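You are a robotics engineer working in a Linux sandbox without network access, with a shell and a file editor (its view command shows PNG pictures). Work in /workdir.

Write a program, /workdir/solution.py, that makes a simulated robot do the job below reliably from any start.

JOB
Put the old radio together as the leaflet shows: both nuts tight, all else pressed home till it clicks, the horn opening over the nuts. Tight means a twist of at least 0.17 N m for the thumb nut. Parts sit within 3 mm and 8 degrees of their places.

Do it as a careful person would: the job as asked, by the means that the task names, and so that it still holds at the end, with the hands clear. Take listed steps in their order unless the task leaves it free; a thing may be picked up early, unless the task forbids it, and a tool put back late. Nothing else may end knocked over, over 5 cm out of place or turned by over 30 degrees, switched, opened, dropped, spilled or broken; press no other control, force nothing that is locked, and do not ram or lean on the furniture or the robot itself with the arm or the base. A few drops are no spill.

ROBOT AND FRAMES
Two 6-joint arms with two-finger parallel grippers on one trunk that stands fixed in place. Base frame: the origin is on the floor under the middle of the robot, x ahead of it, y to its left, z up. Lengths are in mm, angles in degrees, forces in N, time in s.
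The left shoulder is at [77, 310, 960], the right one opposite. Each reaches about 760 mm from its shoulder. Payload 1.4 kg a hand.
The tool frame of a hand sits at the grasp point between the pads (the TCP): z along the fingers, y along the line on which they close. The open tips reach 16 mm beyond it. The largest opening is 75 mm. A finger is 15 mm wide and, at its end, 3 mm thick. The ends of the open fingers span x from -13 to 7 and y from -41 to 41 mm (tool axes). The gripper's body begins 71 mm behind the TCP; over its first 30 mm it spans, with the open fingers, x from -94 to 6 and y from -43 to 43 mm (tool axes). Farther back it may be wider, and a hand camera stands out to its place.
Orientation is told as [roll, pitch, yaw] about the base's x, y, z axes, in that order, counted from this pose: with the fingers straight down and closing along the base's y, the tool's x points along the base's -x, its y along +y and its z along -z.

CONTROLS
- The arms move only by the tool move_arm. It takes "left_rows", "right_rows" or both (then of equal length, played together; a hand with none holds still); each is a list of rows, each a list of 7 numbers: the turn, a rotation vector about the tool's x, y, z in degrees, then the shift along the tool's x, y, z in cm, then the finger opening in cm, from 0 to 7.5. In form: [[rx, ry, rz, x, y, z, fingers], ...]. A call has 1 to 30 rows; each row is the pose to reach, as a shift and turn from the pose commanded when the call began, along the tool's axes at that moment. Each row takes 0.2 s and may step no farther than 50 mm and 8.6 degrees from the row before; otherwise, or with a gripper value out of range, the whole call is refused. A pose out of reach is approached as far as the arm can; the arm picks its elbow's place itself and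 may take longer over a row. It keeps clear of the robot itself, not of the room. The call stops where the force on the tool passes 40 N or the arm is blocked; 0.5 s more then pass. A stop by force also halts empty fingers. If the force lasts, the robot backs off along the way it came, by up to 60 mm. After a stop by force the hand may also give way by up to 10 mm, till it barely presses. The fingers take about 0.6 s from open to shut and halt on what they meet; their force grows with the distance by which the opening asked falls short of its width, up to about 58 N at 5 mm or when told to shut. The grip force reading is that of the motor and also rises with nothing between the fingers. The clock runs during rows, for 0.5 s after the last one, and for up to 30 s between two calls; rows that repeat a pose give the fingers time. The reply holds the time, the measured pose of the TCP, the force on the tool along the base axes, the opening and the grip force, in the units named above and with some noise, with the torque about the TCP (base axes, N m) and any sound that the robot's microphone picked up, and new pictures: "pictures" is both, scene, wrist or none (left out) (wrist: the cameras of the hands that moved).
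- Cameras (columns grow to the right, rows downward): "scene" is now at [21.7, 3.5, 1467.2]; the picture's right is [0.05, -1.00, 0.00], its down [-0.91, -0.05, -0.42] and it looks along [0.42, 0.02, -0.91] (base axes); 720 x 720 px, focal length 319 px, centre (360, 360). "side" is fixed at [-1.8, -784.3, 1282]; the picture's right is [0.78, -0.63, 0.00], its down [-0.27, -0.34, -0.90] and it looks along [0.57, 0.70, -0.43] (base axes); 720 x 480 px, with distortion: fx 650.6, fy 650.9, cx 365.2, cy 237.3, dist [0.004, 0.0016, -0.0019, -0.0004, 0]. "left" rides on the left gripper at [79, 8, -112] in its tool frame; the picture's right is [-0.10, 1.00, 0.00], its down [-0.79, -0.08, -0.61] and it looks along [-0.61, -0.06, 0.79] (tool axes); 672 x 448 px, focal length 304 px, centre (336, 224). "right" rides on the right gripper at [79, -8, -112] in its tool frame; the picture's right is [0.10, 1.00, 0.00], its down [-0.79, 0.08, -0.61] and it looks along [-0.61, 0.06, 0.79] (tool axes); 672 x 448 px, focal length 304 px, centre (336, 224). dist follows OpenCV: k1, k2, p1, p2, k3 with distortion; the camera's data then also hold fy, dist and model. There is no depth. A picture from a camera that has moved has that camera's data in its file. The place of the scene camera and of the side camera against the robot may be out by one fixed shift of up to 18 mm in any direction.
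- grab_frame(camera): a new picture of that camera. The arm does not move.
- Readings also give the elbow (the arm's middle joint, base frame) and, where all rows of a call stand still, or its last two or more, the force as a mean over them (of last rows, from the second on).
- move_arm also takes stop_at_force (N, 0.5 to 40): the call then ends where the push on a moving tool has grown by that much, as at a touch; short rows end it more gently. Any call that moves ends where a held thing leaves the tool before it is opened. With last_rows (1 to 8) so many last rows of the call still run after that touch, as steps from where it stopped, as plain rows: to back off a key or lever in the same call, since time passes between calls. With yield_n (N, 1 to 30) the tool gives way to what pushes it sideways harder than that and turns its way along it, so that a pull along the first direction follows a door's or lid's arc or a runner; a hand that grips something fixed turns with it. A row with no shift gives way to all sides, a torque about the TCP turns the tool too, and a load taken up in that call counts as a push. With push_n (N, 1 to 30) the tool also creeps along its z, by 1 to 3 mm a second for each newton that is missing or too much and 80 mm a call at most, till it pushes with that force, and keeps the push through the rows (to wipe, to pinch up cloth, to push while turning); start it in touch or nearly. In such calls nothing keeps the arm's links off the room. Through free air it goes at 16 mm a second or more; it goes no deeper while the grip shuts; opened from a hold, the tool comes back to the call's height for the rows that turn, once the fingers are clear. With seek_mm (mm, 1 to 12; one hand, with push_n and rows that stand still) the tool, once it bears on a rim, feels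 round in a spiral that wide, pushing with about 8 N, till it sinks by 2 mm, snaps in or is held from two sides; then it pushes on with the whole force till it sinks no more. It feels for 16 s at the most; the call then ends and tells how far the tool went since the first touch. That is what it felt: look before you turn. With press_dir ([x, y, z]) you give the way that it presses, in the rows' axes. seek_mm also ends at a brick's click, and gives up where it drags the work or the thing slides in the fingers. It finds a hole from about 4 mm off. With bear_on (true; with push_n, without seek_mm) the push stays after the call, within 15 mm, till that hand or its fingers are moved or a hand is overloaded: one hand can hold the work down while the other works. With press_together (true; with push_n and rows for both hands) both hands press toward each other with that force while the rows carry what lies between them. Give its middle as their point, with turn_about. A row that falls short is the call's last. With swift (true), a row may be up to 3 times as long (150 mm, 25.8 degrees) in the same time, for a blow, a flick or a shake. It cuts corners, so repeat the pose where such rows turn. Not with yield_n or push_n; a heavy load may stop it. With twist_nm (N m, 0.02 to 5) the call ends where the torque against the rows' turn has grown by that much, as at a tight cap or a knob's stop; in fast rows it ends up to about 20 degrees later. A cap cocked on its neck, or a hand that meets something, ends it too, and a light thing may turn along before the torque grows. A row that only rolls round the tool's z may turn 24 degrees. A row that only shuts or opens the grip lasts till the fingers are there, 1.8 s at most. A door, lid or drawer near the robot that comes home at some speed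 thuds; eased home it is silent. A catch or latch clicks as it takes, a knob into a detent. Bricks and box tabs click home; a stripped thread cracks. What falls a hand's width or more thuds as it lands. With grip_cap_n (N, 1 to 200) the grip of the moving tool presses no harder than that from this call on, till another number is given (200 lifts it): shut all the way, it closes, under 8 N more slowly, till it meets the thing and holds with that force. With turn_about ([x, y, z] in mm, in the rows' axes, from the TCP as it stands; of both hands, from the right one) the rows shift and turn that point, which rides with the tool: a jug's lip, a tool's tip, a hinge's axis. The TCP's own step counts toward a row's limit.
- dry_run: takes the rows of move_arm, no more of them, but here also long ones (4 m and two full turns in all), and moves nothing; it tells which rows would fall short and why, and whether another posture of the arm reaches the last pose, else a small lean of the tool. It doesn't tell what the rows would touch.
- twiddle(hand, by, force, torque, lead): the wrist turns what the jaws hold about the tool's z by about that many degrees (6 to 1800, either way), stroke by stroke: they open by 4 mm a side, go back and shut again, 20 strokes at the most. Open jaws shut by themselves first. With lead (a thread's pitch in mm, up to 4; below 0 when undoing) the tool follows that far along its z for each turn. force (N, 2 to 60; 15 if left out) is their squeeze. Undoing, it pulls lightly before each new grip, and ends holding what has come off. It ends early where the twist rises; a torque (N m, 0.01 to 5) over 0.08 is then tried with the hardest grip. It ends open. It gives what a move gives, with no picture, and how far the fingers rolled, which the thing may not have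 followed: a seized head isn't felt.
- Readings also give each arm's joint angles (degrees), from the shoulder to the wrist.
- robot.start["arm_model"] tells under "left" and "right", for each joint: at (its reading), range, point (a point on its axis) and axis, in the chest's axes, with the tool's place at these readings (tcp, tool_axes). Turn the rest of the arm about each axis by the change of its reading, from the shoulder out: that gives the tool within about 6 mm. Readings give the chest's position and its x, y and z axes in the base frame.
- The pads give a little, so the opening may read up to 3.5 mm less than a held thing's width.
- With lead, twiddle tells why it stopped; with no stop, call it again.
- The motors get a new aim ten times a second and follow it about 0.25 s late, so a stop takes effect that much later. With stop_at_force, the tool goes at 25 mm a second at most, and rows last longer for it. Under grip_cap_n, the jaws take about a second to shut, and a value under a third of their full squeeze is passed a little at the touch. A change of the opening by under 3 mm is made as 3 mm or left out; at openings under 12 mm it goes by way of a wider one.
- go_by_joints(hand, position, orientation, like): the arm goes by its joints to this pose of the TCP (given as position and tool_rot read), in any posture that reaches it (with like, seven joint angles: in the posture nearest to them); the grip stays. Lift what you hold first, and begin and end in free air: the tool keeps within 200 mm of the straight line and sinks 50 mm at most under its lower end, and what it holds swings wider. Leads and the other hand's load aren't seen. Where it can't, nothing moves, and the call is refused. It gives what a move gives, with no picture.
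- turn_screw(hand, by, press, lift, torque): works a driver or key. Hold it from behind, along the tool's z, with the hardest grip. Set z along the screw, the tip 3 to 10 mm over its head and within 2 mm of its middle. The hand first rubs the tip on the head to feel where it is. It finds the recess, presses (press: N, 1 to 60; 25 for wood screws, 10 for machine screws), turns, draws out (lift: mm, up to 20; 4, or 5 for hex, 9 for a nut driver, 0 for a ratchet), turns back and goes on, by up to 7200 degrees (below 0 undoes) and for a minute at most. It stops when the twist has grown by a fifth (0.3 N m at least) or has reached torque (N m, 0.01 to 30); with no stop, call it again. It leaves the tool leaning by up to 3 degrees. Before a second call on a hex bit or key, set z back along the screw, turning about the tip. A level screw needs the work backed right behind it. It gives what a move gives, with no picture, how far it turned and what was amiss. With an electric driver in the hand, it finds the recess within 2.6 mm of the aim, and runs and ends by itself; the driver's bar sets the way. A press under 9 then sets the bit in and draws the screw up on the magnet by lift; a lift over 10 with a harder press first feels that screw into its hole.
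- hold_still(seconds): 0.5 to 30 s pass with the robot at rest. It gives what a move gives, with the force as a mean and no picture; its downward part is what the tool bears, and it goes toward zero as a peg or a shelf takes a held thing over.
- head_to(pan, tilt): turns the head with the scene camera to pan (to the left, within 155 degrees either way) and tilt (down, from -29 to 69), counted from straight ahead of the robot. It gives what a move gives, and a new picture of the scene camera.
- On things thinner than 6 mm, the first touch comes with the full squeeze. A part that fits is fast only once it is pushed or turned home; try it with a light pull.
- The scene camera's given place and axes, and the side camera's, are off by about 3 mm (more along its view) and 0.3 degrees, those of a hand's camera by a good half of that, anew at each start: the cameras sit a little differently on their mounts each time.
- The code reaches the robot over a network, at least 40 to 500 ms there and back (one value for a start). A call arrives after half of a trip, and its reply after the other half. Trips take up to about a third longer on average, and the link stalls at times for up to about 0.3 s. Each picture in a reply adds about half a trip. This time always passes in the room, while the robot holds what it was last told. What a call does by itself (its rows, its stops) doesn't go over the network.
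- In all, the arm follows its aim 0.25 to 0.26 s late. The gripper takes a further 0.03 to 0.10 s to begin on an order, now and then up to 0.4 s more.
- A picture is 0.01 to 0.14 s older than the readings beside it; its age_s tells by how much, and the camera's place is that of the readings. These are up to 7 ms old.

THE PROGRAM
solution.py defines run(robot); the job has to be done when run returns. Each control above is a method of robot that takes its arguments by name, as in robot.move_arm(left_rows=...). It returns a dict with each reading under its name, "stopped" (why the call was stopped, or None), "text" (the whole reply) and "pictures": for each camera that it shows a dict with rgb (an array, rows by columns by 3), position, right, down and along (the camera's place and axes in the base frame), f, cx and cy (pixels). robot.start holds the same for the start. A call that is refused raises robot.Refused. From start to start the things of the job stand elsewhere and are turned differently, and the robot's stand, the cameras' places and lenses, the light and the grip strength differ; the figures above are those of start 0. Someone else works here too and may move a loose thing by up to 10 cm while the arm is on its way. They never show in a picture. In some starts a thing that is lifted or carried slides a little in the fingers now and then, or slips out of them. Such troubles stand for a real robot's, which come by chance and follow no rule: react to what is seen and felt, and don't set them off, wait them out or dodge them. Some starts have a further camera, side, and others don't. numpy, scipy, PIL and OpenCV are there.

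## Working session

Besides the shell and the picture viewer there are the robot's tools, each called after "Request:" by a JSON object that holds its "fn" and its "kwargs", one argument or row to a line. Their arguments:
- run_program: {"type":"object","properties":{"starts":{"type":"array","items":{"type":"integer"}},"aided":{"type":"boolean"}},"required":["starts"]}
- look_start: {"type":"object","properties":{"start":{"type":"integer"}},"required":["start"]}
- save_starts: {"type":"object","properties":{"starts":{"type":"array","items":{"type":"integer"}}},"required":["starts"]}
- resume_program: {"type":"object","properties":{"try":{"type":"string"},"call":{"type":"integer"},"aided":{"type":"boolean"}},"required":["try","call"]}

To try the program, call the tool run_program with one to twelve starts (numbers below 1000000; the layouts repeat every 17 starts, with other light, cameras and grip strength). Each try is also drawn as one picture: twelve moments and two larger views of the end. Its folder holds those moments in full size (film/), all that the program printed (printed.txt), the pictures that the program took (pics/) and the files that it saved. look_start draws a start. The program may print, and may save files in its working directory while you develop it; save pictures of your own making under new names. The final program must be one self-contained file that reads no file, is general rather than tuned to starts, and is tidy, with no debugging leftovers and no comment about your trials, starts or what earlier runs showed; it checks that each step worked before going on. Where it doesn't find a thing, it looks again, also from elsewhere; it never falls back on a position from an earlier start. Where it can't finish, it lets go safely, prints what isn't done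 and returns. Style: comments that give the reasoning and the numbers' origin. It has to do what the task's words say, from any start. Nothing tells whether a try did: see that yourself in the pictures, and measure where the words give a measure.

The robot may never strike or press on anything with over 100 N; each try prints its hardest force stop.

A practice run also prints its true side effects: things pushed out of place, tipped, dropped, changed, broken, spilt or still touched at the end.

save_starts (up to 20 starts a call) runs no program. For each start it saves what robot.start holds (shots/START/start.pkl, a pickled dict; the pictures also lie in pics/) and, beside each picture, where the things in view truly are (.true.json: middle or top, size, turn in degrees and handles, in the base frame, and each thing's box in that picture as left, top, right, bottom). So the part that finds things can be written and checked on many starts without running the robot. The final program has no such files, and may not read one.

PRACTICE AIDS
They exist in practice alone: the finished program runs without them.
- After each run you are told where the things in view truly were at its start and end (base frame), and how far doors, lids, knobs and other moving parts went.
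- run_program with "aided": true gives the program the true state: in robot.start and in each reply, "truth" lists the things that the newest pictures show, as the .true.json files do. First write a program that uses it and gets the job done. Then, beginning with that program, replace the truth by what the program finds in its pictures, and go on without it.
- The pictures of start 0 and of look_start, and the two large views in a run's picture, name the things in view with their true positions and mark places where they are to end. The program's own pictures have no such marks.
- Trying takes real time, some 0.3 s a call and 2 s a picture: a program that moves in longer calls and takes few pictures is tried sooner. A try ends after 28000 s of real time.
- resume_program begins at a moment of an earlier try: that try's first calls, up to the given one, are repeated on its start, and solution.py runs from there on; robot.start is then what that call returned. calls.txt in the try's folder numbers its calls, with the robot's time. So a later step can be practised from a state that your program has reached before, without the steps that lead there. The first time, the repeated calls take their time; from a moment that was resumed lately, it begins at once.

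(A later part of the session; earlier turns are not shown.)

```bash
cd /workdir; wc -l src/*; cat src/a_geometry.py src/b_models.py
```

```text
   275 src/a_geometry.py
   195 src/b_models.py
   269 src/c_vision.py
   282 src/d_arm.py
   373 src/e_bench.py
   285 src/f_plan.py
   591 src/g_work.py
   134 src/z_debug.py
  2404 total
import copy
import itertools
from collections import namedtuple

import cv2
import numpy as np
from numpy.lib.stride_tricks import sliding_window_view
from scipy import ndimage
from scipy.optimize import least_squares
from scipy.spatial import ConvexHull
from scipy.spatial.distance import cdist
from scipy.spatial.transform import Rotation

# ---------------------------------------------------------------------------------------------
# Poses. All are 4 x 4 matrices (or stacks of them), in mm and degrees.
# ---------------------------------------------------------------------------------------------

X, Y, Z = np.eye(3)


def unit(v):
    return v / (np.linalg.norm(v, axis=-1, keepdims=True) + 1e-12)


def pose(rot=None, at=(0, 0, 0)):
    rot, at = np.eye(3) if rot is None else np.asarray(rot), np.asarray(at, float)
    T = np.zeros(np.broadcast_shapes(rot.shape[:-2], at.shape[:-1]) + (4, 4))
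    T[..., :3, :3], T[..., :3, 3], T[..., 3, 3] = rot, at, 1
    return T


def shift(v):
    return pose(at=v)


def turn(axis, degrees=1.0, about=(0, 0, 0)):
    """A turn by the rotation vector axis * degrees that leaves the point `about` in place."""
    vector = np.radians(np.asarray(degrees, float)[..., None] * axis)
    rot = Rotation.from_rotvec(vector.reshape(-1, 3)).as_matrix().reshape(vector.shape + (3,))
    return pose(rot, about - rot @ np.asarray(about, float))


def turn_of(T):
    rot = T[..., :3, :3]
    vector = Rotation.from_matrix(rot.reshape(-1, 3, 3)).as_rotvec(degrees=True)
    return vector.reshape(rot.shape[:-1])


def inv(T):
    back = np.swapaxes(T[..., :3, :3], -1, -2)
    return pose(back, -(back @ T[..., :3, 3:])[..., 0])


def carry(T, points):
    """Points (n x 3, or one point) given in the frame T, in T's parent frame."""
    points = np.asarray(points, float)
    if points.ndim == 1:
        return T[..., :3, :3] @ points + T[..., :3, 3]
    return points @ np.swapaxes(T[..., :3, :3], -1, -2) + T[..., None, :3, 3]


def swing(a, b, about=(0, 0, 0)):
    """The shortest turn that takes direction a to direction b."""
    axis = np.cross(a, b)
    return turn(unit(axis), np.degrees(np.arctan2(np.linalg.norm(axis), a @ b)), about)


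def angle(a, b):
    return np.degrees(np.arccos(np.clip((unit(a) * unit(b)).sum(-1), -1, 1)))


def line(A, B, step=8.0, turn_step=4.0):
    """Poses on the straight way from A (left out) to B."""
    way, vector = B[:3, 3] - A[:3, 3], turn_of(B @ inv(A))
    n = int(np.ceil(max(np.linalg.norm(way) / step, np.linalg.norm(vector) / turn_step, 1e-6)))
    share = np.arange(1, n + 1) / n
    return pose(turn(vector, share)[:, :3, :3] @ A[:3, :3], A[:3, 3] + share[:, None] * way)


def grid(*axes):
    return np.array(list(itertools.product(*axes)), float)


def spaced(low, high, step):
    return np.linspace(low, high, int(np.ceil((high - low) / step)) + 1)


# ---------------------------------------------------------------------------------------------
# Shapes. One description of a thing serves to find it in pictures and to keep clear of it.
# ---------------------------------------------------------------------------------------------

WOOD, BRASS, BLACK, CHROME, RED, GREEN, BLUE, BROWN, CREAM, WHITE, PANEL, PINE = range(12)


class Shape:
    """A union of lathed solids, blocks and pipes.

    skin:    surface points with their colours.
    hoops:   circles on curved faces (centre, axis, radius, radial and axial part of the
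             normal), from which the outline for any viewpoint follows.
    creases: points on edges (point, tangent, the normals on either side, and whether it shows
             from everywhere; a gentle bend shows only as part of the outline).
    """

    def __init__(self, fine=1.0):
        self.fine = fine
        self.skin, self.hoops, self.creases, self.solids = [], [], [], []

    def _circle(self, T, r, z, step):
        a = np.linspace(0, 2 * np.pi, max(8, int(2 * np.pi * r / step)), endpoint=False)
        out = np.c_[np.cos(a), np.sin(a), 0 * a] @ T[:3, :3].T
        return T[:3, 3] + z * T[:3, 2] + r * out, out

    def _paint(self, points, colour):
        self.skin.append(np.c_[points, np.full(len(points), colour)])

    def _crease(self, T, r, z, one=(0, 1), other=(0, 1), sharp=True):
        points, out = self._circle(T, r, z, 2 * self.fine)
        normals = [n[0] * out + n[1] * T[:3, 2] for n in (one, other)]
        self.creases.append(np.column_stack([points, np.cross(T[:3, 2], out), *normals,
                                             np.full(len(points), sharp)]))

    def ring(self, centre, inner, outer, colour):
        """A ring painted on a level face."""
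        for skin in self.skin:
            r = np.linalg.norm(skin[:, :3] - centre, axis=1)
            skin[(inner <= r) & (r <= outer), 3] = colour
        for r in (inner, outer):
            if r:
                self._crease(shift(centre), r, 0)
        return self

    def lathe(self, profile, T=pose()):
        """profile: (radius, height, colour of the face that begins there), anticlockwise."""
        corners = np.array([p[:2] for p in profile], float)
        sides = np.roll(corners, -1, 0) - corners
        normals = unit(np.c_[sides[:, 1], -sides[:, 0]])
        for i, (corner, side, normal) in enumerate(zip(corners, sides, normals)):
            if corner[0] == 0 and side[0] == 0:
                continue
            n = int(np.ceil(np.linalg.norm(side) / self.fine))
            for k, (r, z) in enumerate(corner + (np.arange(n)[:, None] + 0.5) / n * side):
                self._paint(self._circle(T, r, z, self.fine)[0], profile[i][2])
                if normal[0] > 0.05 and k % 2 == 0:
                    self.hoops.append([np.r_[T[:3, 3] + z * T[:3, 2], T[:3, 2], r, normal]])
            before, colour = normals[i - 1], profile[i][2]
            bend = before[0] * normal[1] - before[1] * normal[0]
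            # In chrome the mirror image jumps even at a gentle bend.
            sharp = bend > 0.8 or colour != profile[i - 1][2] or colour == CHROME
            if corner[0] > 0 and (sharp or bend > 0):
                self._crease(T, *corner, before, normal, sharp)

        def distance(points):
            p = carry(inv(T), points)
            p = np.c_[np.hypot(p[:, 0], p[:, 1]), p[:, 2]]
            near, inside = np.full(len(p), np.inf), np.zeros(len(p), bool)
            for corner, side in zip(corners, sides):
                if corner[0] == 0 and side[0] == 0:
                    continue
                d = p - corner
                along = np.clip(d @ side / (side @ side), 0, 1)
                near = np.minimum(near, np.hypot(*(d - along[:, None] * side).T))
                if side[1]:
                    share = d[:, 1] / side[1]
                    level = (d[:, 1] >= 0) != (d[:, 1] >= side[1])
                    inside ^= level & (d[:, 0] < share * side[0])
            return np.where(inside, -near, near)

        self.solids.append(distance)
        return self

    def block(self, low, high, colour, rounded=0.0, edged=True):
        low, high = np.array(low, float), np.array(high, float)
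        for k, side in itertools.product(range(3), (low, high)):
            self._paint(grid(*[[side[i]] if i == k else spaced(low[i], high[i], self.fine)
                               for i in range(3)]), colour)
        low, high = low + rounded, high - rounded
        for k, a, b in itertools.product(range(3), (-1, 1), (-1, 1)):
            tangent, one, other = np.roll(np.eye(3), -k, 0) * [[1], [a], [b]]
            half = (high - low) / 2
            points = (low + high) / 2 + (one + other) * half
            points = points + spaced(-half[k], half[k], 2 * self.fine)[:, None] * tangent
            store, rest = ((self.hoops, np.r_[tangent, rounded, 1, 0]) if rounded
                           else (self.creases, np.r_[tangent, one, other, 1]))
            if edged:
                store.append(np.c_[points, np.tile(rest, (len(points), 1))])

        def distance(points):
            d = np.maximum(low - points, points - high)
            return np.linalg.norm(np.maximum(d, 0), axis=1) + np.minimum(d.max(1), 0) - rounded

        self.solids.append(distance)
        return self

    def pipe(self, knots, colour):
        """knots: (x, y, z, radius) along its middle line."""
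        knots, balls = np.array(knots, float), []
        for a, b in zip(knots, knots[1:]):
            length, axis = np.linalg.norm(b[:3] - a[:3]), unit(b[:3] - a[:3])
            for k, along in enumerate(spaced(0, length, self.fine)):
                ball = a + (b - a) * along / length
                self._paint(self._circle(shift(ball[:3]) @ swing(Z, axis), ball[3], 0,
                                         self.fine)[0], colour)
                if k % 2 == 0:
                    balls.append(ball)
                    self.hoops.append([np.r_[ball[:3], axis, ball[3], 1, (a[3] - b[3]) / length]])

        def distance(points):
            near = np.full(len(points), np.inf)
            for ball in balls:
                near = np.minimum(near, np.linalg.norm(points - ball[:3], axis=1) - ball[3])
            return near

        self.solids.append(distance)
        return self

    def done(self):
        skin = np.vstack(self.skin)
        skin = skin[self.distance(skin[:, :3]) > -0.3]
        self.points, self.colours = skin[:, :3], skin[:, 3].astype(int)
        self.normals = unit(np.stack([self.distance(self.points + d) - self.distance(self.points - d)
                                      for d in 0.2 * np.eye(3)], 1))
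        self.hoops = np.vstack(self.hoops or [np.zeros((0, 9))])
        self.creases = np.vstack(self.creases or [np.zeros((0, 13))])
        self.low, self.high = self.points.min(0), self.points.max(0)
        self.middle = (self.low + self.high) / 2
        self.radius = np.linalg.norm(self.points - self.middle, axis=1).max()
        cells = np.floor(self.points / (6 * self.fine))
        self.sparse = self.points[np.unique(cells, axis=0, return_index=True)[1]]
        self.table = None
        return self

    def distance(self, points):
        return np.min([solid(points) for solid in self.solids], 0)

    def quick_distance(self, points):
        """The same from a table that reaches 24 mm round the shape; farther out a lower bound."""
        step, origin = 1.5 * self.fine, self.low - 24
        if self.table is None:
            axes = [np.arange(a, b + 24 + step, step) for a, b in zip(origin, self.high)]
            cells = np.stack(np.meshgrid(*axes, indexing="ij"), -1)
            self.table = self.distance(cells.reshape(-1, 3)).reshape(cells.shape[:3])
        index = (points - origin) / step
        inside = np.clip(index, 0, np.array(self.table.shape) - 1)
        near = ndimage.map_coordinates(self.table, inside.T, order=1)
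        beyond = np.linalg.norm(index - inside, axis=1) * step
        return np.where(beyond > 0, np.hypot(near, beyond), near)

    def sunk(self, other, T):
        """The share of another shape, at the pose T in this one's frame, that lies within it."""
        return np.mean(self.quick_distance(carry(T, other.sparse)) < 0)

    def edges(self, eye):
        """The edge points seen from `eye`, each with the normal of its plane through the eye."""
        centre, axis, (r, radial, axial) = self.hoops[:, :3], self.hoops[:, 3:6], self.hoops[:, 6:].T
        up = ((eye - centre) * axis).sum(1)
        level = eye - centre - up[:, None] * axis
        cos = (r - axial * up / radial) / (np.linalg.norm(level, axis=1) + 1e-9)
        some, sin = np.abs(cos) < 1, np.sqrt(np.clip(1 - cos ** 2, 0, 1))
        points, normals = [], []
        for side in (-1, 1):
            out = cos[:, None] * unit(level) + side * sin[:, None] * np.cross(axis, unit(level))
            points.append((centre + r[:, None] * out)[some])
            normals.append((radial[:, None] * out + axial[:, None] * axis)[some])
        point, tangent, one, other = np.split(self.creases[:, :12], 4, 1)
        ray = unit(eye - point)
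        faces = ((ray * one).sum(1) > 0.03).astype(int) + ((ray * other).sum(1) > 0.03)
        shown = (faces == 1) | (faces == 2) & (self.creases[:, 12] > 0)
        points.append(point[shown])
        normals.append(np.cross(tangent, ray)[shown])
        points, normals = np.vstack(points), np.vstack(normals)
        depths = np.r_[0, np.geomspace(1.5, 2 * self.radius, 12 * round(self.fine))]
        rays = points[:, None] + depths[:, None] * unit(eye - points)[:, None]
        seen = self.quick_distance(rays.reshape(-1, 3)).reshape(len(points), -1).min(1) > -0.45
        return points[seen], normals[seen]


# ---------------------------------------------------------------------------------------------
# The radio. Its sizes were measured in hand-camera pictures.
# The cabinet's frame lies in the middle of its panel: x toward the valves, y toward the coils.
# A part's frame lies at the end that goes in first, with z along the way that it comes out.
# ---------------------------------------------------------------------------------------------

PANEL_HEIGHT = 64
VALVE_SOCKETS = [(42, 135), (42, 75), (42, 15), (42, -45)]
HORN_SOCKET = (40, -122)
COIL_SOCKETS = [(-42, 140), (-42, 92)]
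DIALS = [(-42, 35), (-42, -30)]
STUDS = [(-42, -88.4), (-42, -146.4)]


def cabinet_shape():
    shape = Shape(2).block((-80, -170, -12), (80, 170, 0), PANEL)
    shape.block((-89, -179, -PANEL_HEIGHT), (89, 179, -12), BROWN, edged=False)
    for at, colour in zip(VALVE_SOCKETS, (RED, WHITE, BRASS, WHITE)):
        shape.ring((*at, 0), 13.6, 21.2, colour)
    shape.ring((*HORN_SOCKET, 0), 21, 26.2, BRASS)
    for ((x, y), colour), pin in itertools.product(zip(COIL_SOCKETS, (GREEN, BLUE)), (-9, 9)):
        shape.ring((x + pin, y, 0), 2.7, 7.6, colour)
    for at, radius, colour in zip(DIALS, (22.1, 14.2), (BROWN, CREAM)):
        shape.ring((*at, 0), 0, radius, colour)
    for at in DIALS:
        shape.lathe([(0, 0, BRASS), (3, 0, BRASS), (3, 12, BRASS), (0, 13, BRASS)], shift((*at, 0)))
    for at in STUDS:
        shape.lathe([(r, z, BRASS) for r, z in [(0, 0), (7, 0), (7, 2.8), (5.8, 4), (3, 4), (3, 14.3),
                                                (0, 15)]], shift((*at, 0)))
    return shape.done()


def holder_shape():
    """Its top is hardly lighter than the table, so its shaded sides and its holes must tell."""
    shape = Shape(2).block((-35, -60, 0), (35, 60, 20), PINE)
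    for skin in shape.skin:
        skin[skin[:, 2] < 19, 3] = BROWN
    for x, y in grid((-9, 9), (-29, 29)):
        shape.ring((x, y, 20), 0, 3, BROWN)
    return shape.done()


def link_shape():
    shape = Shape().block((-38, -8.9, 0), (38, 8.9, 2), BRASS)
    shape.block((-7.9, -6.9, 2), (7.9, 6.9, 17.6), BLACK, rounded=1.5)
    return shape.ring((-29, 0, 2), 0, 4, BLACK).ring((29, 0, 2), 0, 4, BLACK).done()


def nut_shape():
    return Shape().lathe([(0, 0, BRASS), (6, 0, BRASS), (6, 5, BRASS), (12.4, 5, BRASS),
                          (12.4, 17, BRASS), (3, 17, BLACK), (0, 17, BLACK)]).done()


def knob_shape(skirt, colour):
    return Shape().lathe([(0, 0, colour), (skirt, 0, colour), (skirt, 2.7, colour),
                          (12.4, 3.5, colour), (12.4, 20.3, colour), (11, 23, colour),
                          (7, 23, BRASS), (0, 23, BRASS)]).done()


def valve_shape(colour):
    bulb = [(12.3, 22.4), (16.5, 40), (16.5, 57.6), (10.8, 69.3), (10.8, 81.5), (7, 86.2), (0, 87)]
    return Shape().lathe([(0, 0, BLACK), (12.8, 0, BLACK), (12.8, 22.3, colour)]
                         + [(r, z, colour) for r, z in bulb]).done()


def coil_shape(colour):
    shape = Shape().block((-8, -16, 11.5), (8, 16, 27.4), BLACK, rounded=1.5)
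    shape.lathe([(14, -7, colour), (25.5, -7, colour), (25.5, 7, colour), (14, 7, colour)],
                shift((0, 0, 51)) @ turn(Y, 90))
    for y in (-9, 9):
        shape.lathe([(0, 0, BRASS), (1.4, 0.6, BRASS), (2, 2, BRASS), (2, 12.5, BRASS),
                     (0, 12.5, BRASS)], shift((0, y, 0)))
    return shape.done()


def horn_shape():
    """The bell opens along x."""
    shape = Shape(2).lathe([(0, 0, BRASS), (19.8, 0, BRASS), (19.8, 27.5, BRASS), (0, 27.5, BRASS)])
    shape.pipe([(x, 0, z, r) for x, z, r in [
        (0, 27, 6.6), (0, 52, 7.1), (-1.4, 59, 7.3), (-5.4, 65, 7.4), (-34.3, 94.2, 8.4),
        (-38.6, 100.6, 8.7), (-40, 108, 9), (-40, 138.5, 10.3), (-37.7, 145.6, 10.6),
        (-31.4, 149.5, 10.9), (-27, 150, 11.2)]], BLACK)
    flare = [(0, -30), (9, -30), (11.2, -27), (13.4, -6), (19.3, 9), (26.8, 22), (38.6, 32.6)]
    rim = [(53, 42), (56, 42), (56, 45.3)]
    return shape.lathe([(r, z, BLACK) for r, z in flare] + [(r, z, BRASS) for r, z in rim]
                       + [(53, 45.3, BLACK), (0, 45.3, BLACK)], shift((0, 0, 150)) @ turn(Y, 90)).done()


def pinches(width, middle, closing, in_tool=(0, 0, 4), cost=0.0):
    """The grips that close along `closing` on the part's point `middle`, from every side.

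    That point comes to lie at `in_tool`. Each row: the tool's pose in the part, width, cost.
    """
    frame = shift(middle) @ swing(Y, unit(np.array(closing) + [1e-6, 0, 0]))
    tools = frame @ turn(Y, np.arange(0, 360, 10)) @ shift(-np.array(in_tool))
    return [(T, width, cost) for T in tools]


def around(axis, start, degrees):
    return [carry(turn(axis, d), start) for d in degrees]


class Kind:
    """A sort of part: its shape, how it may lie on the table and how it may be gripped.

    fold:  how many turns about its z leave it looking the same (24 stands for round).
    downs: for each way that it may lie, roughly which of its directions points down. The first
           so many are `usual`; the others come only from a fall.
    """

    def __init__(self, name, shape, colour, fold, downs, grips=(), usual=1):
        self.name, self.shape, self.colour, self.round = name, shape, colour, fold == 24
        self.spins, self.usual = turn(Z, np.arange(fold) * 360 / fold), usual
        faces = ConvexHull(shape.points).equations
        self.rests = []
        for down in downs:
            # It settles on the face of its hull that lies that way from its middle.
            depth = -(faces[:, :3] @ shape.middle + faces[:, 3])
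            face = np.argmax(faces[:, :3] @ np.array(down, float) / depth)
            tilt = swing(unit(faces[face, :3] + [1e-6, 0, 0]), -Z)
            self.rests.append(shift(depth[face] * Z) @ tilt @ shift(-shape.middle))
        if grips:
            self.grips, self.widths, self.costs = map(np.array, zip(*grips))

    def lying(self, at, step, rests=None):
        """Its poses on the table at `at`, turned in steps of so many degrees."""
        poses = []
        for rest in self.rests if rests is None else rests:
            span = 360 / len(self.spins) if abs(rest[2, 2]) > 0.99 else 360
            poses += list(shift(at) @ turn(Z, np.arange(0, span, step)) @ rest)
        return np.array(poses)


# Low parts are taken with the very tips, so that these stay 3 mm clear of what lies below.
TIPS = (2, 0, 9)


def valve_kind(name, colour):
    # Its ends are too short to forgive a miss of some mm.
    grips = (pinches(33, (0, 0, 49), Y) + pinches(21.6, (0, 0, 77), Y, TIPS, 3.0)
             + pinches(25.6, (0, 0, 11), Y, TIPS, 2.0))
    return Kind(name, valve_shape(colour), colour, 24, [(1, 0, -0.5), -Z], grips, 2)


def knob_kind(name, skirt, colour):
    return Kind(name, knob_shape(skirt, colour), colour, 24, [-Z, Z, X],
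                pinches(24.8, (0, 0, 14), Y, TIPS))


def coil_kind(name, colour):
    grips = pinches(16, (0, 0, 21), X, TIPS, 0.5) + pinches(14, (0, 0, 70), X, cost=0.5)
    grips += pinches(32, (0, 0, 19), Y, (2, 0, 12), 0.5) + pinches(32, (0, 0, 14), Y, (2, 0, 12), 1.0)
    for slant in (-40, -20, 0, 20, 40):
        grips += pinches(51, (0, 0, 51), carry(turn(X, slant), Y), (2, 0, 12), abs(slant) / 60)
    # With one finger in the ring the hand may stand any way round, which helps in a corner.
    for out in around(X, Z, range(-110, 111, 10)):
        grips += pinches(14, 51 * Z + 18.5 * out, out, (2, 0, 12), 2.5)
    return Kind(name, coil_shape(colour), colour, 2, [X, Y], grips)


def horn_kind():
    grips = []
    for closing in around(Z, Y, range(0, 360, 15)):
        grips += pinches(14, (0, 0, 44), closing, (-2, 0, 2))
        grips += pinches(15.8, (-17, 0, 77), carry(turn(Y, -45), closing), (-2, 0, 2), 0.5)
        grips += pinches(19.3, (-40, 0, 122), closing, (-4, 0, -2), 1.0)
        grips += pinches(22.5, (-31, 0, 148), carry(turn(Y, 70), closing), (-2, 0, 2), 1.0)
        grips += pinches(26, (-19, 0, 150), carry(turn(Y, 90), closing), (-2, 0, 2), 2.5)
    return Kind("horn", horn_shape(), BLACK, 1, [(1, 0, 0.4), (-0.03, 0, -1), Y, -Y], grips, 2)


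CABINET = cabinet_shape()
HOLDER = Kind("coil holder", holder_shape(), BROWN, 2, [-Z])
LINK = Kind("link", link_shape(), BRASS, 2, [-Z, Y, (0.3, 0, 1)],
            pinches(13.8, (0, 0, 12.5), Y, TIPS) + pinches(15.8, (0, 0, 12.5), X, TIPS))
NUT = Kind("thumb nut", nut_shape(), BRASS, 24, [-Z, Z, (1, 0, 0.1)],
           pinches(24.8, (0, 0, 12), Y, (1, 0, 9)))
BROWN_KNOB, CREAM_KNOB = knob_kind("brown knob", 24, BROWN), knob_kind("cream knob", 16, CREAM)
RED_VALVE, GOLD_VALVE = valve_kind("red valve", RED), valve_kind("gold valve", BRASS)
SILVER_VALVE = valve_kind("silver valve", CHROME)
GREEN_COIL, BLUE_COIL = coil_kind("green coil", GREEN), coil_kind("blue coil", BLUE)
HORN = horn_kind()
PARTS = [LINK, NUT, NUT, BROWN_KNOB, CREAM_KNOB, RED_VALVE, SILVER_VALVE, GOLD_VALVE, SILVER_VALVE,
         GREEN_COIL, BLUE_COIL, HORN]


# Where each of these goes, in the leaflet's order: its socket, how far above the panel its lower
# end sits when home and when it first meets rim or pin, and its turn about the upright.
SEATS = ([(np.mean(STUDS, 0), 4, 15, 90)] + [(at, 6, 16, 0) for at in STUDS]
         + [(at, 0, 13, 0) for at in DIALS] + [(at, -11.5, 0, 0) for at in VALVE_SOCKETS]
         + [(at, -11.5, 0, 90) for at in COIL_SOCKETS] + [(HORN_SOCKET, -20, 0, 180)])
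DEPTHS = [meets - home for _, home, meets, _ in SEATS]
SEATS = [shift((*at, home)) @ turn(Z, degrees) for at, home, _, degrees in SEATS]
```

```bash
cd /workdir; cat src/c_vision.py
```

```text
# ---------------------------------------------------------------------------------------------
# Seeing. A shape is first matched by its colours, then fitted by its edges.
# ---------------------------------------------------------------------------------------------

# log(red / green), log(green / blue) and log(brightness), each less the table's, so that a
# camera's cast and the light drop out. Mean and spread of the pixels of each material.
PALETTE = [
    (WOOD, 0.8, (0.00, 0.00, -0.02), (0.02, 0.03, 0.10)),
    (WOOD, 0.2, (0.02, 0.01, -0.40), (0.03, 0.04, 0.22)),
    (BRASS, 0.5, (0.01, 0.30, -0.28), (0.05, 0.14, 0.22)),
    (BRASS, 0.2, (0.16, 0.62, -0.78), (0.07, 0.17, 0.18)),
    (BRASS, 0.3, (-0.07, 0.18, 0.08), (0.05, 0.14, 0.20)),
    (BLACK, 0.5, (0.00, 0.00, -1.15), (0.08, 0.15, 0.38)),
    (BLACK, 0.5, (-0.14, -0.25, -0.90), (0.05, 0.08, 0.32)),
    (CHROME, 0.6, (-0.17, -0.27, -0.36), (0.04, 0.06, 0.38)),
    (CHROME, 0.4, (-0.04, -0.07, -0.55), (0.05, 0.08, 0.24)),
    (RED, 1.0, (0.55, -0.19, -0.40), (0.16, 0.08, 0.25)),
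    (GREEN, 1.0, (-0.54, -0.01, -0.55), (0.13, 0.07, 0.30)),
    (BLUE, 1.0, (-0.41, -0.65, -0.45), (0.10, 0.11, 0.30)),
    (BROWN, 0.5, (0.10, -0.08, -0.58), (0.05, 0.07, 0.18)),
    (BROWN, 0.5, (0.13, 0.16, -1.00), (0.07, 0.12, 0.30)),
    (CREAM, 0.65, (-0.13, -0.14, 0.13), (0.04, 0.05, 0.20)),
    (CREAM, 0.35, (-0.05, -0.03, -0.40), (0.03, 0.04, 0.20)),
    (WHITE, 1.0, (-0.20, -0.31, 0.30), (0.03, 0.05, 0.14)),
    (PANEL, 1.0, (-0.15, -0.29, -0.82), (0.04, 0.06, 0.34)),
    (PINE, 1.0, (-0.02, -0.01, 0.09), (0.02, 0.03, 0.06)),
]
# Glossy things partly take on the look of what they mirror: material, look, share.
GLOSS = [(BROWN, CHROME, 0.12), (BROWN, CREAM, 0.12), (BLACK, CHROME, 0.15), (RED, BROWN, 0.15),
         (CHROME, WHITE, 0.1)]


class View:
    """A picture, the pose of its camera (x right, y down, z ahead) and which pixels count."""

    def __init__(self, picture, T=None):
        if T is None:
            axes = np.array([picture[k] for k in ("right", "down", "along")]).T
            T = pose(Rotation.from_matrix(axes).as_matrix(), picture["position"])
        self.T, self.f = T, picture["f"]
        self.centre = np.array([picture["cx"], picture["cy"]]) - 0.5
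        self.rgb = cv2.GaussianBlur(picture["rgb"].astype(np.float32), (0, 0), 0.6)
        self.free = np.pad(np.ones(np.array(self.rgb.shape[:2]) - 2, np.uint8), 1)
        self.wood = self.tone = self.evidence = None
        # How sharply the picture changes along x and along y, and the product of both, against
        # the sharpest change nearby. A change of hue counts double, as shading hardly alters it.
        grey = self.rgb.mean(2, keepdims=True)
        hues = np.dstack([grey, 1.15 * (self.rgb - grey)])
        along_y, along_x = np.gradient(hues, axis=(0, 1)) / (cv2.blur(grey, (7, 7))[..., None] + 20)
        ridges = np.stack([(along_x ** 2).sum(2), (along_y ** 2).sum(2), (along_x * along_y).sum(2)])
        self.ridges = ridges / (cv2.dilate(ridges[0] + ridges[1], np.ones((5, 5))) + 0.035 ** 2)

    @property
    def eye(self):
        return self.T[:3, 3]

    def project(self, points):
        p = carry(inv(self.T), points)
        return p[..., :2] / np.maximum(p[..., 2:], 20) * self.f + self.centre, p[..., 2]

    def ray(self, pixels):
        flat = (np.asarray(pixels) - self.centre) / self.f
        return unit(np.concatenate([flat, np.ones(flat.shape[:-1] + (1,))], -1) @ self.T[:3, :3].T)

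    def on_level(self, pixels, z):
        ray = self.ray(pixels)
        return self.eye + ray * (z - self.eye[2]) / np.minimum(ray[..., 2:], -1e-3)

    def at(self, image, pixels):
        """The image's values at these pixels, zero outside of it."""
        u, v = np.round(pixels).astype(int).T
        inside = (u >= 0) & (v >= 0) & (u < image.shape[1]) & (v < image.shape[0])
        return (image[v * inside, u * inside].T * inside).T

    def hide_hull(self, points, margin):
        pixels, depth = self.project(points)
        if depth.max() > 20:
            hull = cv2.convexHull(np.round(np.clip(pixels, -5000, 5000)).astype(np.int32))
            cv2.fillConvexPoly(self.free, hull, 0)
            cv2.polylines(self.free, [hull], True, 0, 2 * margin + 1)

    def hide_balls(self, centres, radii):
        for pixel, depth, radius in zip(*self.project(centres), radii):
            if depth > 20:
                cv2.circle(self.free, tuple(map(int, pixel)), int(radius * self.f / depth) + 2, 0, -1)

    def covered(self, shape, points, margin, before=np.inf):
        """The pixels that a thing's points cover, up to the depth `before`, with a margin in mm."""
        pixels, depth = self.project(points)
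        some = (depth > 20) & (depth < before) & (self.at(self.free + 1, pixels) > 0)
        covered = np.zeros_like(self.free)
        if some.any():
            covered[tuple(np.round(pixels[some]).astype(int).T[::-1])] = 1
            scale = self.f / max(np.median(depth[some]), 60)
            size = 2 * int(round((margin + 0.5 * shape.fine) * scale)) + 1
            covered = cv2.dilate(covered, np.ones((size, size)))
        return covered > 0

    def hide(self, shape, points, margin, before=np.inf):
        self.free[self.covered(shape, points, margin, before)] = 0

    def read_colours(self, table_points, wood=None, usual=True):
        """Weighs for each pixel and material how much better it fits than the picture's mix.

        Only the `usual` pixels are asked for that mix and for the table's colour. That colour is
        read at `table_points`; where too few of them show, `wood` stands for it.
        """
        r, g, b = np.log(self.rgb + 8).transpose(2, 0, 1)
        tone = np.dstack([r - g, g - b, np.log(self.rgb.mean(2) + 8)])
        (pixels, depth), usual = self.project(table_points), self.free * usual > 0
        seen = self.at(tone, pixels[(depth > 20) & self.at(usual, pixels)])
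        if len(seen) >= 60 or wood is None:
            # Shadows and most things are darker than the table.
            wood = np.median(seen[seen[:, 2] >= np.percentile(seen[:, 2], 35)], 0)
        self.wood, self.tone = wood, tone - wood
        fits = np.zeros((PINE + 1,) + self.free.shape, np.float32)
        for colour, share, mean, spread in PALETTE:
            off = (((self.tone - np.float32(mean)) / np.float32(spread)) ** 2).sum(2)
            # Student's t with five degrees of freedom forgives glints and mixed pixels.
            fits[colour] += (1 + off / 5) ** -4 * float(share / np.prod(spread))
        for colour, look, share in GLOSS:
            fits[colour] += share * fits[look]
        fits += 0.05
        some = fits[:, ::4, ::4][:, usual[::4, ::4]]
        mix = np.maximum((some / some.sum(0)).sum(1) / (some.shape[1] + 1), 0.04)
        self.evidence = np.log(0.15 + 0.85 * fits / np.tensordot(mix / mix.sum(), fits, 1))

    def cover(self, shape, T, step):
        """The pixels, `step` apart, that the shape covers, the material at each and its point."""
        rays = unit(shape.points - carry(inv(T), self.eye))
        facing = (rays * shape.normals).sum(1)
        front, points = np.flatnonzero(facing < 0), carry(T, shape.points)
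        pixels, depth = self.project(points[front])
        order = np.argsort(depth)
        cells = np.round(pixels[order] / step).astype(int)
        first = np.unique(cells @ [1, 100000], return_index=True)[1]
        # Where chrome mirrors what lies below it, its colour tells nothing.
        mirrored = (rays - 2 * facing[:, None] * shape.normals) @ T[2, :3]
        first = first[((shape.colours != CHROME) | (mirrored > -0.04))[front[order[first]]]]
        return cells[first] * step, shape.colours[front[order[first]]], points[front[order[first]]]

    def match(self, shape, poses, reach, grain=None):
        """The best of the poses, each also slid in the picture by up to `reach` mm.

        Gives the pose, the slide in pixels, the sum of the evidence and the agreeing share.
        """
        middle = carry(poses[0], shape.middle)
        scale = self.f / max(self.project(middle)[1], 60)
        step = int(max(1, round(scale * (grain or shape.radius / 20))))
        n = int(np.ceil(reach * scale / step))
        covers = [self.cover(shape, T, step) for T in poses]
        pixels = np.vstack([c[0] for c in covers])
        size = np.array(self.free.shape[::-1])
        low = np.clip(pixels.min(0), -n * step, size) - n * step
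        high = np.clip(pixels.max(0), 0, size + n * step) + n * step
        u, v = [np.arange(a, max(b, a + 2 * n * step) + 1, step) for a, b in zip(low, high)]
        inside = np.outer((v >= 0) & (v < size[1]), (u >= 0) & (u < size[0]))
        rows, columns = np.ix_(np.clip(v, 0, size[1] - 1), np.clip(u, 0, size[0] - 1))
        evidence = self.evidence[:, rows, columns] * (self.free[rows, columns] * inside)
        windows = sliding_window_view(evidence, (2 * n + 1, 2 * n + 1), (1, 2))
        # Of equally good slides the shortest is wanted.
        slides = np.stack(np.meshgrid(*[np.arange(-n, n + 1)] * 2), -1)
        toll = 0.02 * np.linalg.norm(slides, axis=2)
        best = (poses[0], np.zeros(2), -np.inf, 0.0)
        for T, (pixels, colours, _) in zip(poses, covers):
            cells = (pixels - low) // step - n
            some = ((cells >= 0) & (cells < windows.shape[2:0:-1])).all(1)
            each = windows[colours[some], cells[some, 1], cells[some, 0]]
            sums = each.sum(0) - toll
            k = np.unravel_index(sums.argmax(), sums.shape)
            if sums[k] * step ** 2 > best[2]:
                each = each[:, k[0], k[1]]
                share = (each > 0).sum() / max((each != 0).sum(), 0.4 * len(pixels))
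                best = (T, slides[k] * step, sums[k] * step ** 2, share)
        return best

    def slid(self, shape, T, slide, how):
        """The pose moved by `slide` pixels: on its "level", "across" the view, or "swung"."""
        middle = carry(T, shape.middle)
        pixel = self.project(middle)[0]
        if how == "level":
            return shift(self.on_level(pixel + slide, middle[2]) - self.on_level(pixel, middle[2])) @ T
        swung = swing(self.ray(pixel), self.ray(pixel + slide), self.eye)
        return swung @ T if how == "swung" else shift(carry(swung, middle) - middle) @ T

    def weigh(self, shape, T, moves):
        """How well colours and edges bear out the shape after each of these small moves from T."""
        scale = self.f / max(self.project(carry(T, shape.middle))[1], 60)
        step = max(1, scale * shape.radius / 16, 1.5 * scale * shape.fine)
        _, colours, inside = self.cover(shape, T, step)
        outline, normals = shape.edges(carry(inv(T), self.eye))
        nx, ny = unit((normals @ T[:3, :3].T @ self.T[:3, :3])[:, :2]).T

        def spots(points):
            p = (inv(self.T) @ moves)[:, :3] @ np.r_[points.T, np.ones((1, len(points)))]
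            u, v = (p[:, :2] / np.maximum(p[:, 2:], 20) * self.f).transpose(1, 0, 2)
            u, v = [np.clip(a + c + 0.5, 0, size - 1).astype(int)
                    for a, c, size in zip((u, v), self.centre, self.free.shape[::-1])]
            return v, u, self.free[v, u]

        v, u, free = spots(inside)
        colour = (self.evidence[colours, v, u] * free).sum(1) * (step / scale) ** 2
        v, u, free = spots(carry(T, outline))
        xx, yy, xy = self.ridges[:, v, u]
        across = xx * nx ** 2 + yy * ny ** 2 + 2 * xy * nx * ny
        edge = (np.maximum(3 * across - 2 * (xx + yy), 0) * free).sum(1) * 2 * shape.fine
        # 25 square mm of colour or 3 mm of edge count as one piece of evidence.
        return colour / 25 + edge / 3

    def hunt(self, shape, T, frame, spread):
        """The likeliest pose near T and its score; `spread` as in fit().

        Moves are drawn at random, each lot round the best tenth of the last.
        """
        random, spread = np.random.default_rng(0), np.array(spread, float)
        sixes, now = random.normal(0, 1.3, (900, 6)), pose()
        for lot in range(7):
            moves = frame @ shift(sixes[:, 3:] * spread[3:]) @ turn(sixes[:, :3] * spread[:3]) @ inv(frame)
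            scores = self.weigh(shape, now @ T, moves @ inv(now)) - 0.5 * (sixes ** 2).sum(1)
            order = np.argsort(-scores)
            best, now = sixes[order[:30]], moves[order[0]]
            mixes = random.normal(0, 1.25 / np.sqrt(30), (270, 30))
            sixes = np.vstack([best, best[:8].mean(0) + mixes @ (best - best.mean(0))])
        return now @ T, scores.max()

    def fit(self, shape, T, frame, spread, widths, known=0):
        """Moves the pose till the shape's edges lie on the picture's.

        spread: how unsure the pose is about (degrees) and along (mm) the axes of `frame`.
        known:  the weight matrix of another picture that the pose has been fitted to already.
        widths: how far off, in pixels, an edge is sought in each round.
        Gives the pose, the share of the visible edge that was found, and the weight matrix that
        the picture lends to these six moves.
        """
        total, prior = np.zeros(6), np.diag(1 / np.array(spread, float) ** 2) + known
        for width in widths:
            points, normals = shape.edges(carry(inv(T), self.eye))
            points, normals = carry(T, points), normals @ T[:3, :3].T
            pixels, depth = self.project(points)
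            seen = (depth > 40) & (self.at(self.free, pixels) > 0)
            if seen.sum() < 12:
                return T, 0.0, np.zeros((6, 6))
            points, normals, pixels, depth = points[seen], normals[seen], pixels[seen], depth[seen]
            across = (normals @ self.T[:3, :3])[:, :2]
            steps = np.arange(-3 * width - 0.5, 3 * width + 0.6, 0.5)
            probes = pixels[:, None] + steps[:, None] * unit(across)[:, None]
            rgb = cv2.remap(self.rgb, probes.astype(np.float32), None, cv2.INTER_LINEAR,
                            borderMode=cv2.BORDER_REPLICATE)
            change = rgb[:, 2:] - rgb[:, :-2]
            grey = change.mean(2, keepdims=True)
            # A change of hue counts double, as shading and glints hardly alter it.
            sharp = grey[..., 0] ** 2 + 4 * ((change - grey) ** 2).mean(2)
            sharp /= (rgb.mean((1, 2))[:, None] + 20) ** 2
            pull = (sharp / (sharp.max(1, keepdims=True) + 0.03 ** 2)) ** 2
            pull *= np.exp(-0.5 * (steps[1:-1] / width) ** 2)
            off, found = (pull @ steps[1:-1]) / (pull.sum(1) + 1e-9), pull.max(1)
            slopes = normals * (self.f / depth / np.linalg.norm(across, axis=1))[:, None]
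            slopes = slopes @ frame[:3, :3]
            slopes = np.c_[np.radians(np.cross(carry(inv(frame), points), slopes)), slopes]
            # Errors along an edge go together, so all points count as 40 at most, each good to
            # 0.3 px in the picture and to 0.2 mm in the shape.
            weights = found * min(1, 40 / (found.sum() + 1e-9)) / (0.3 ** 2 + (0.2 * self.f / depth) ** 2)
            weight = slopes.T @ (slopes * weights[:, None])
            move = np.linalg.solve(weight + prior, slopes.T @ (weights * off) - prior @ total)
            total += move
            T = frame @ shift(move[3:]) @ turn(move[:3]) @ inv(frame) @ T
        return T, np.mean((found > 0.4) & (np.abs(off) < 0.7)), weight
```

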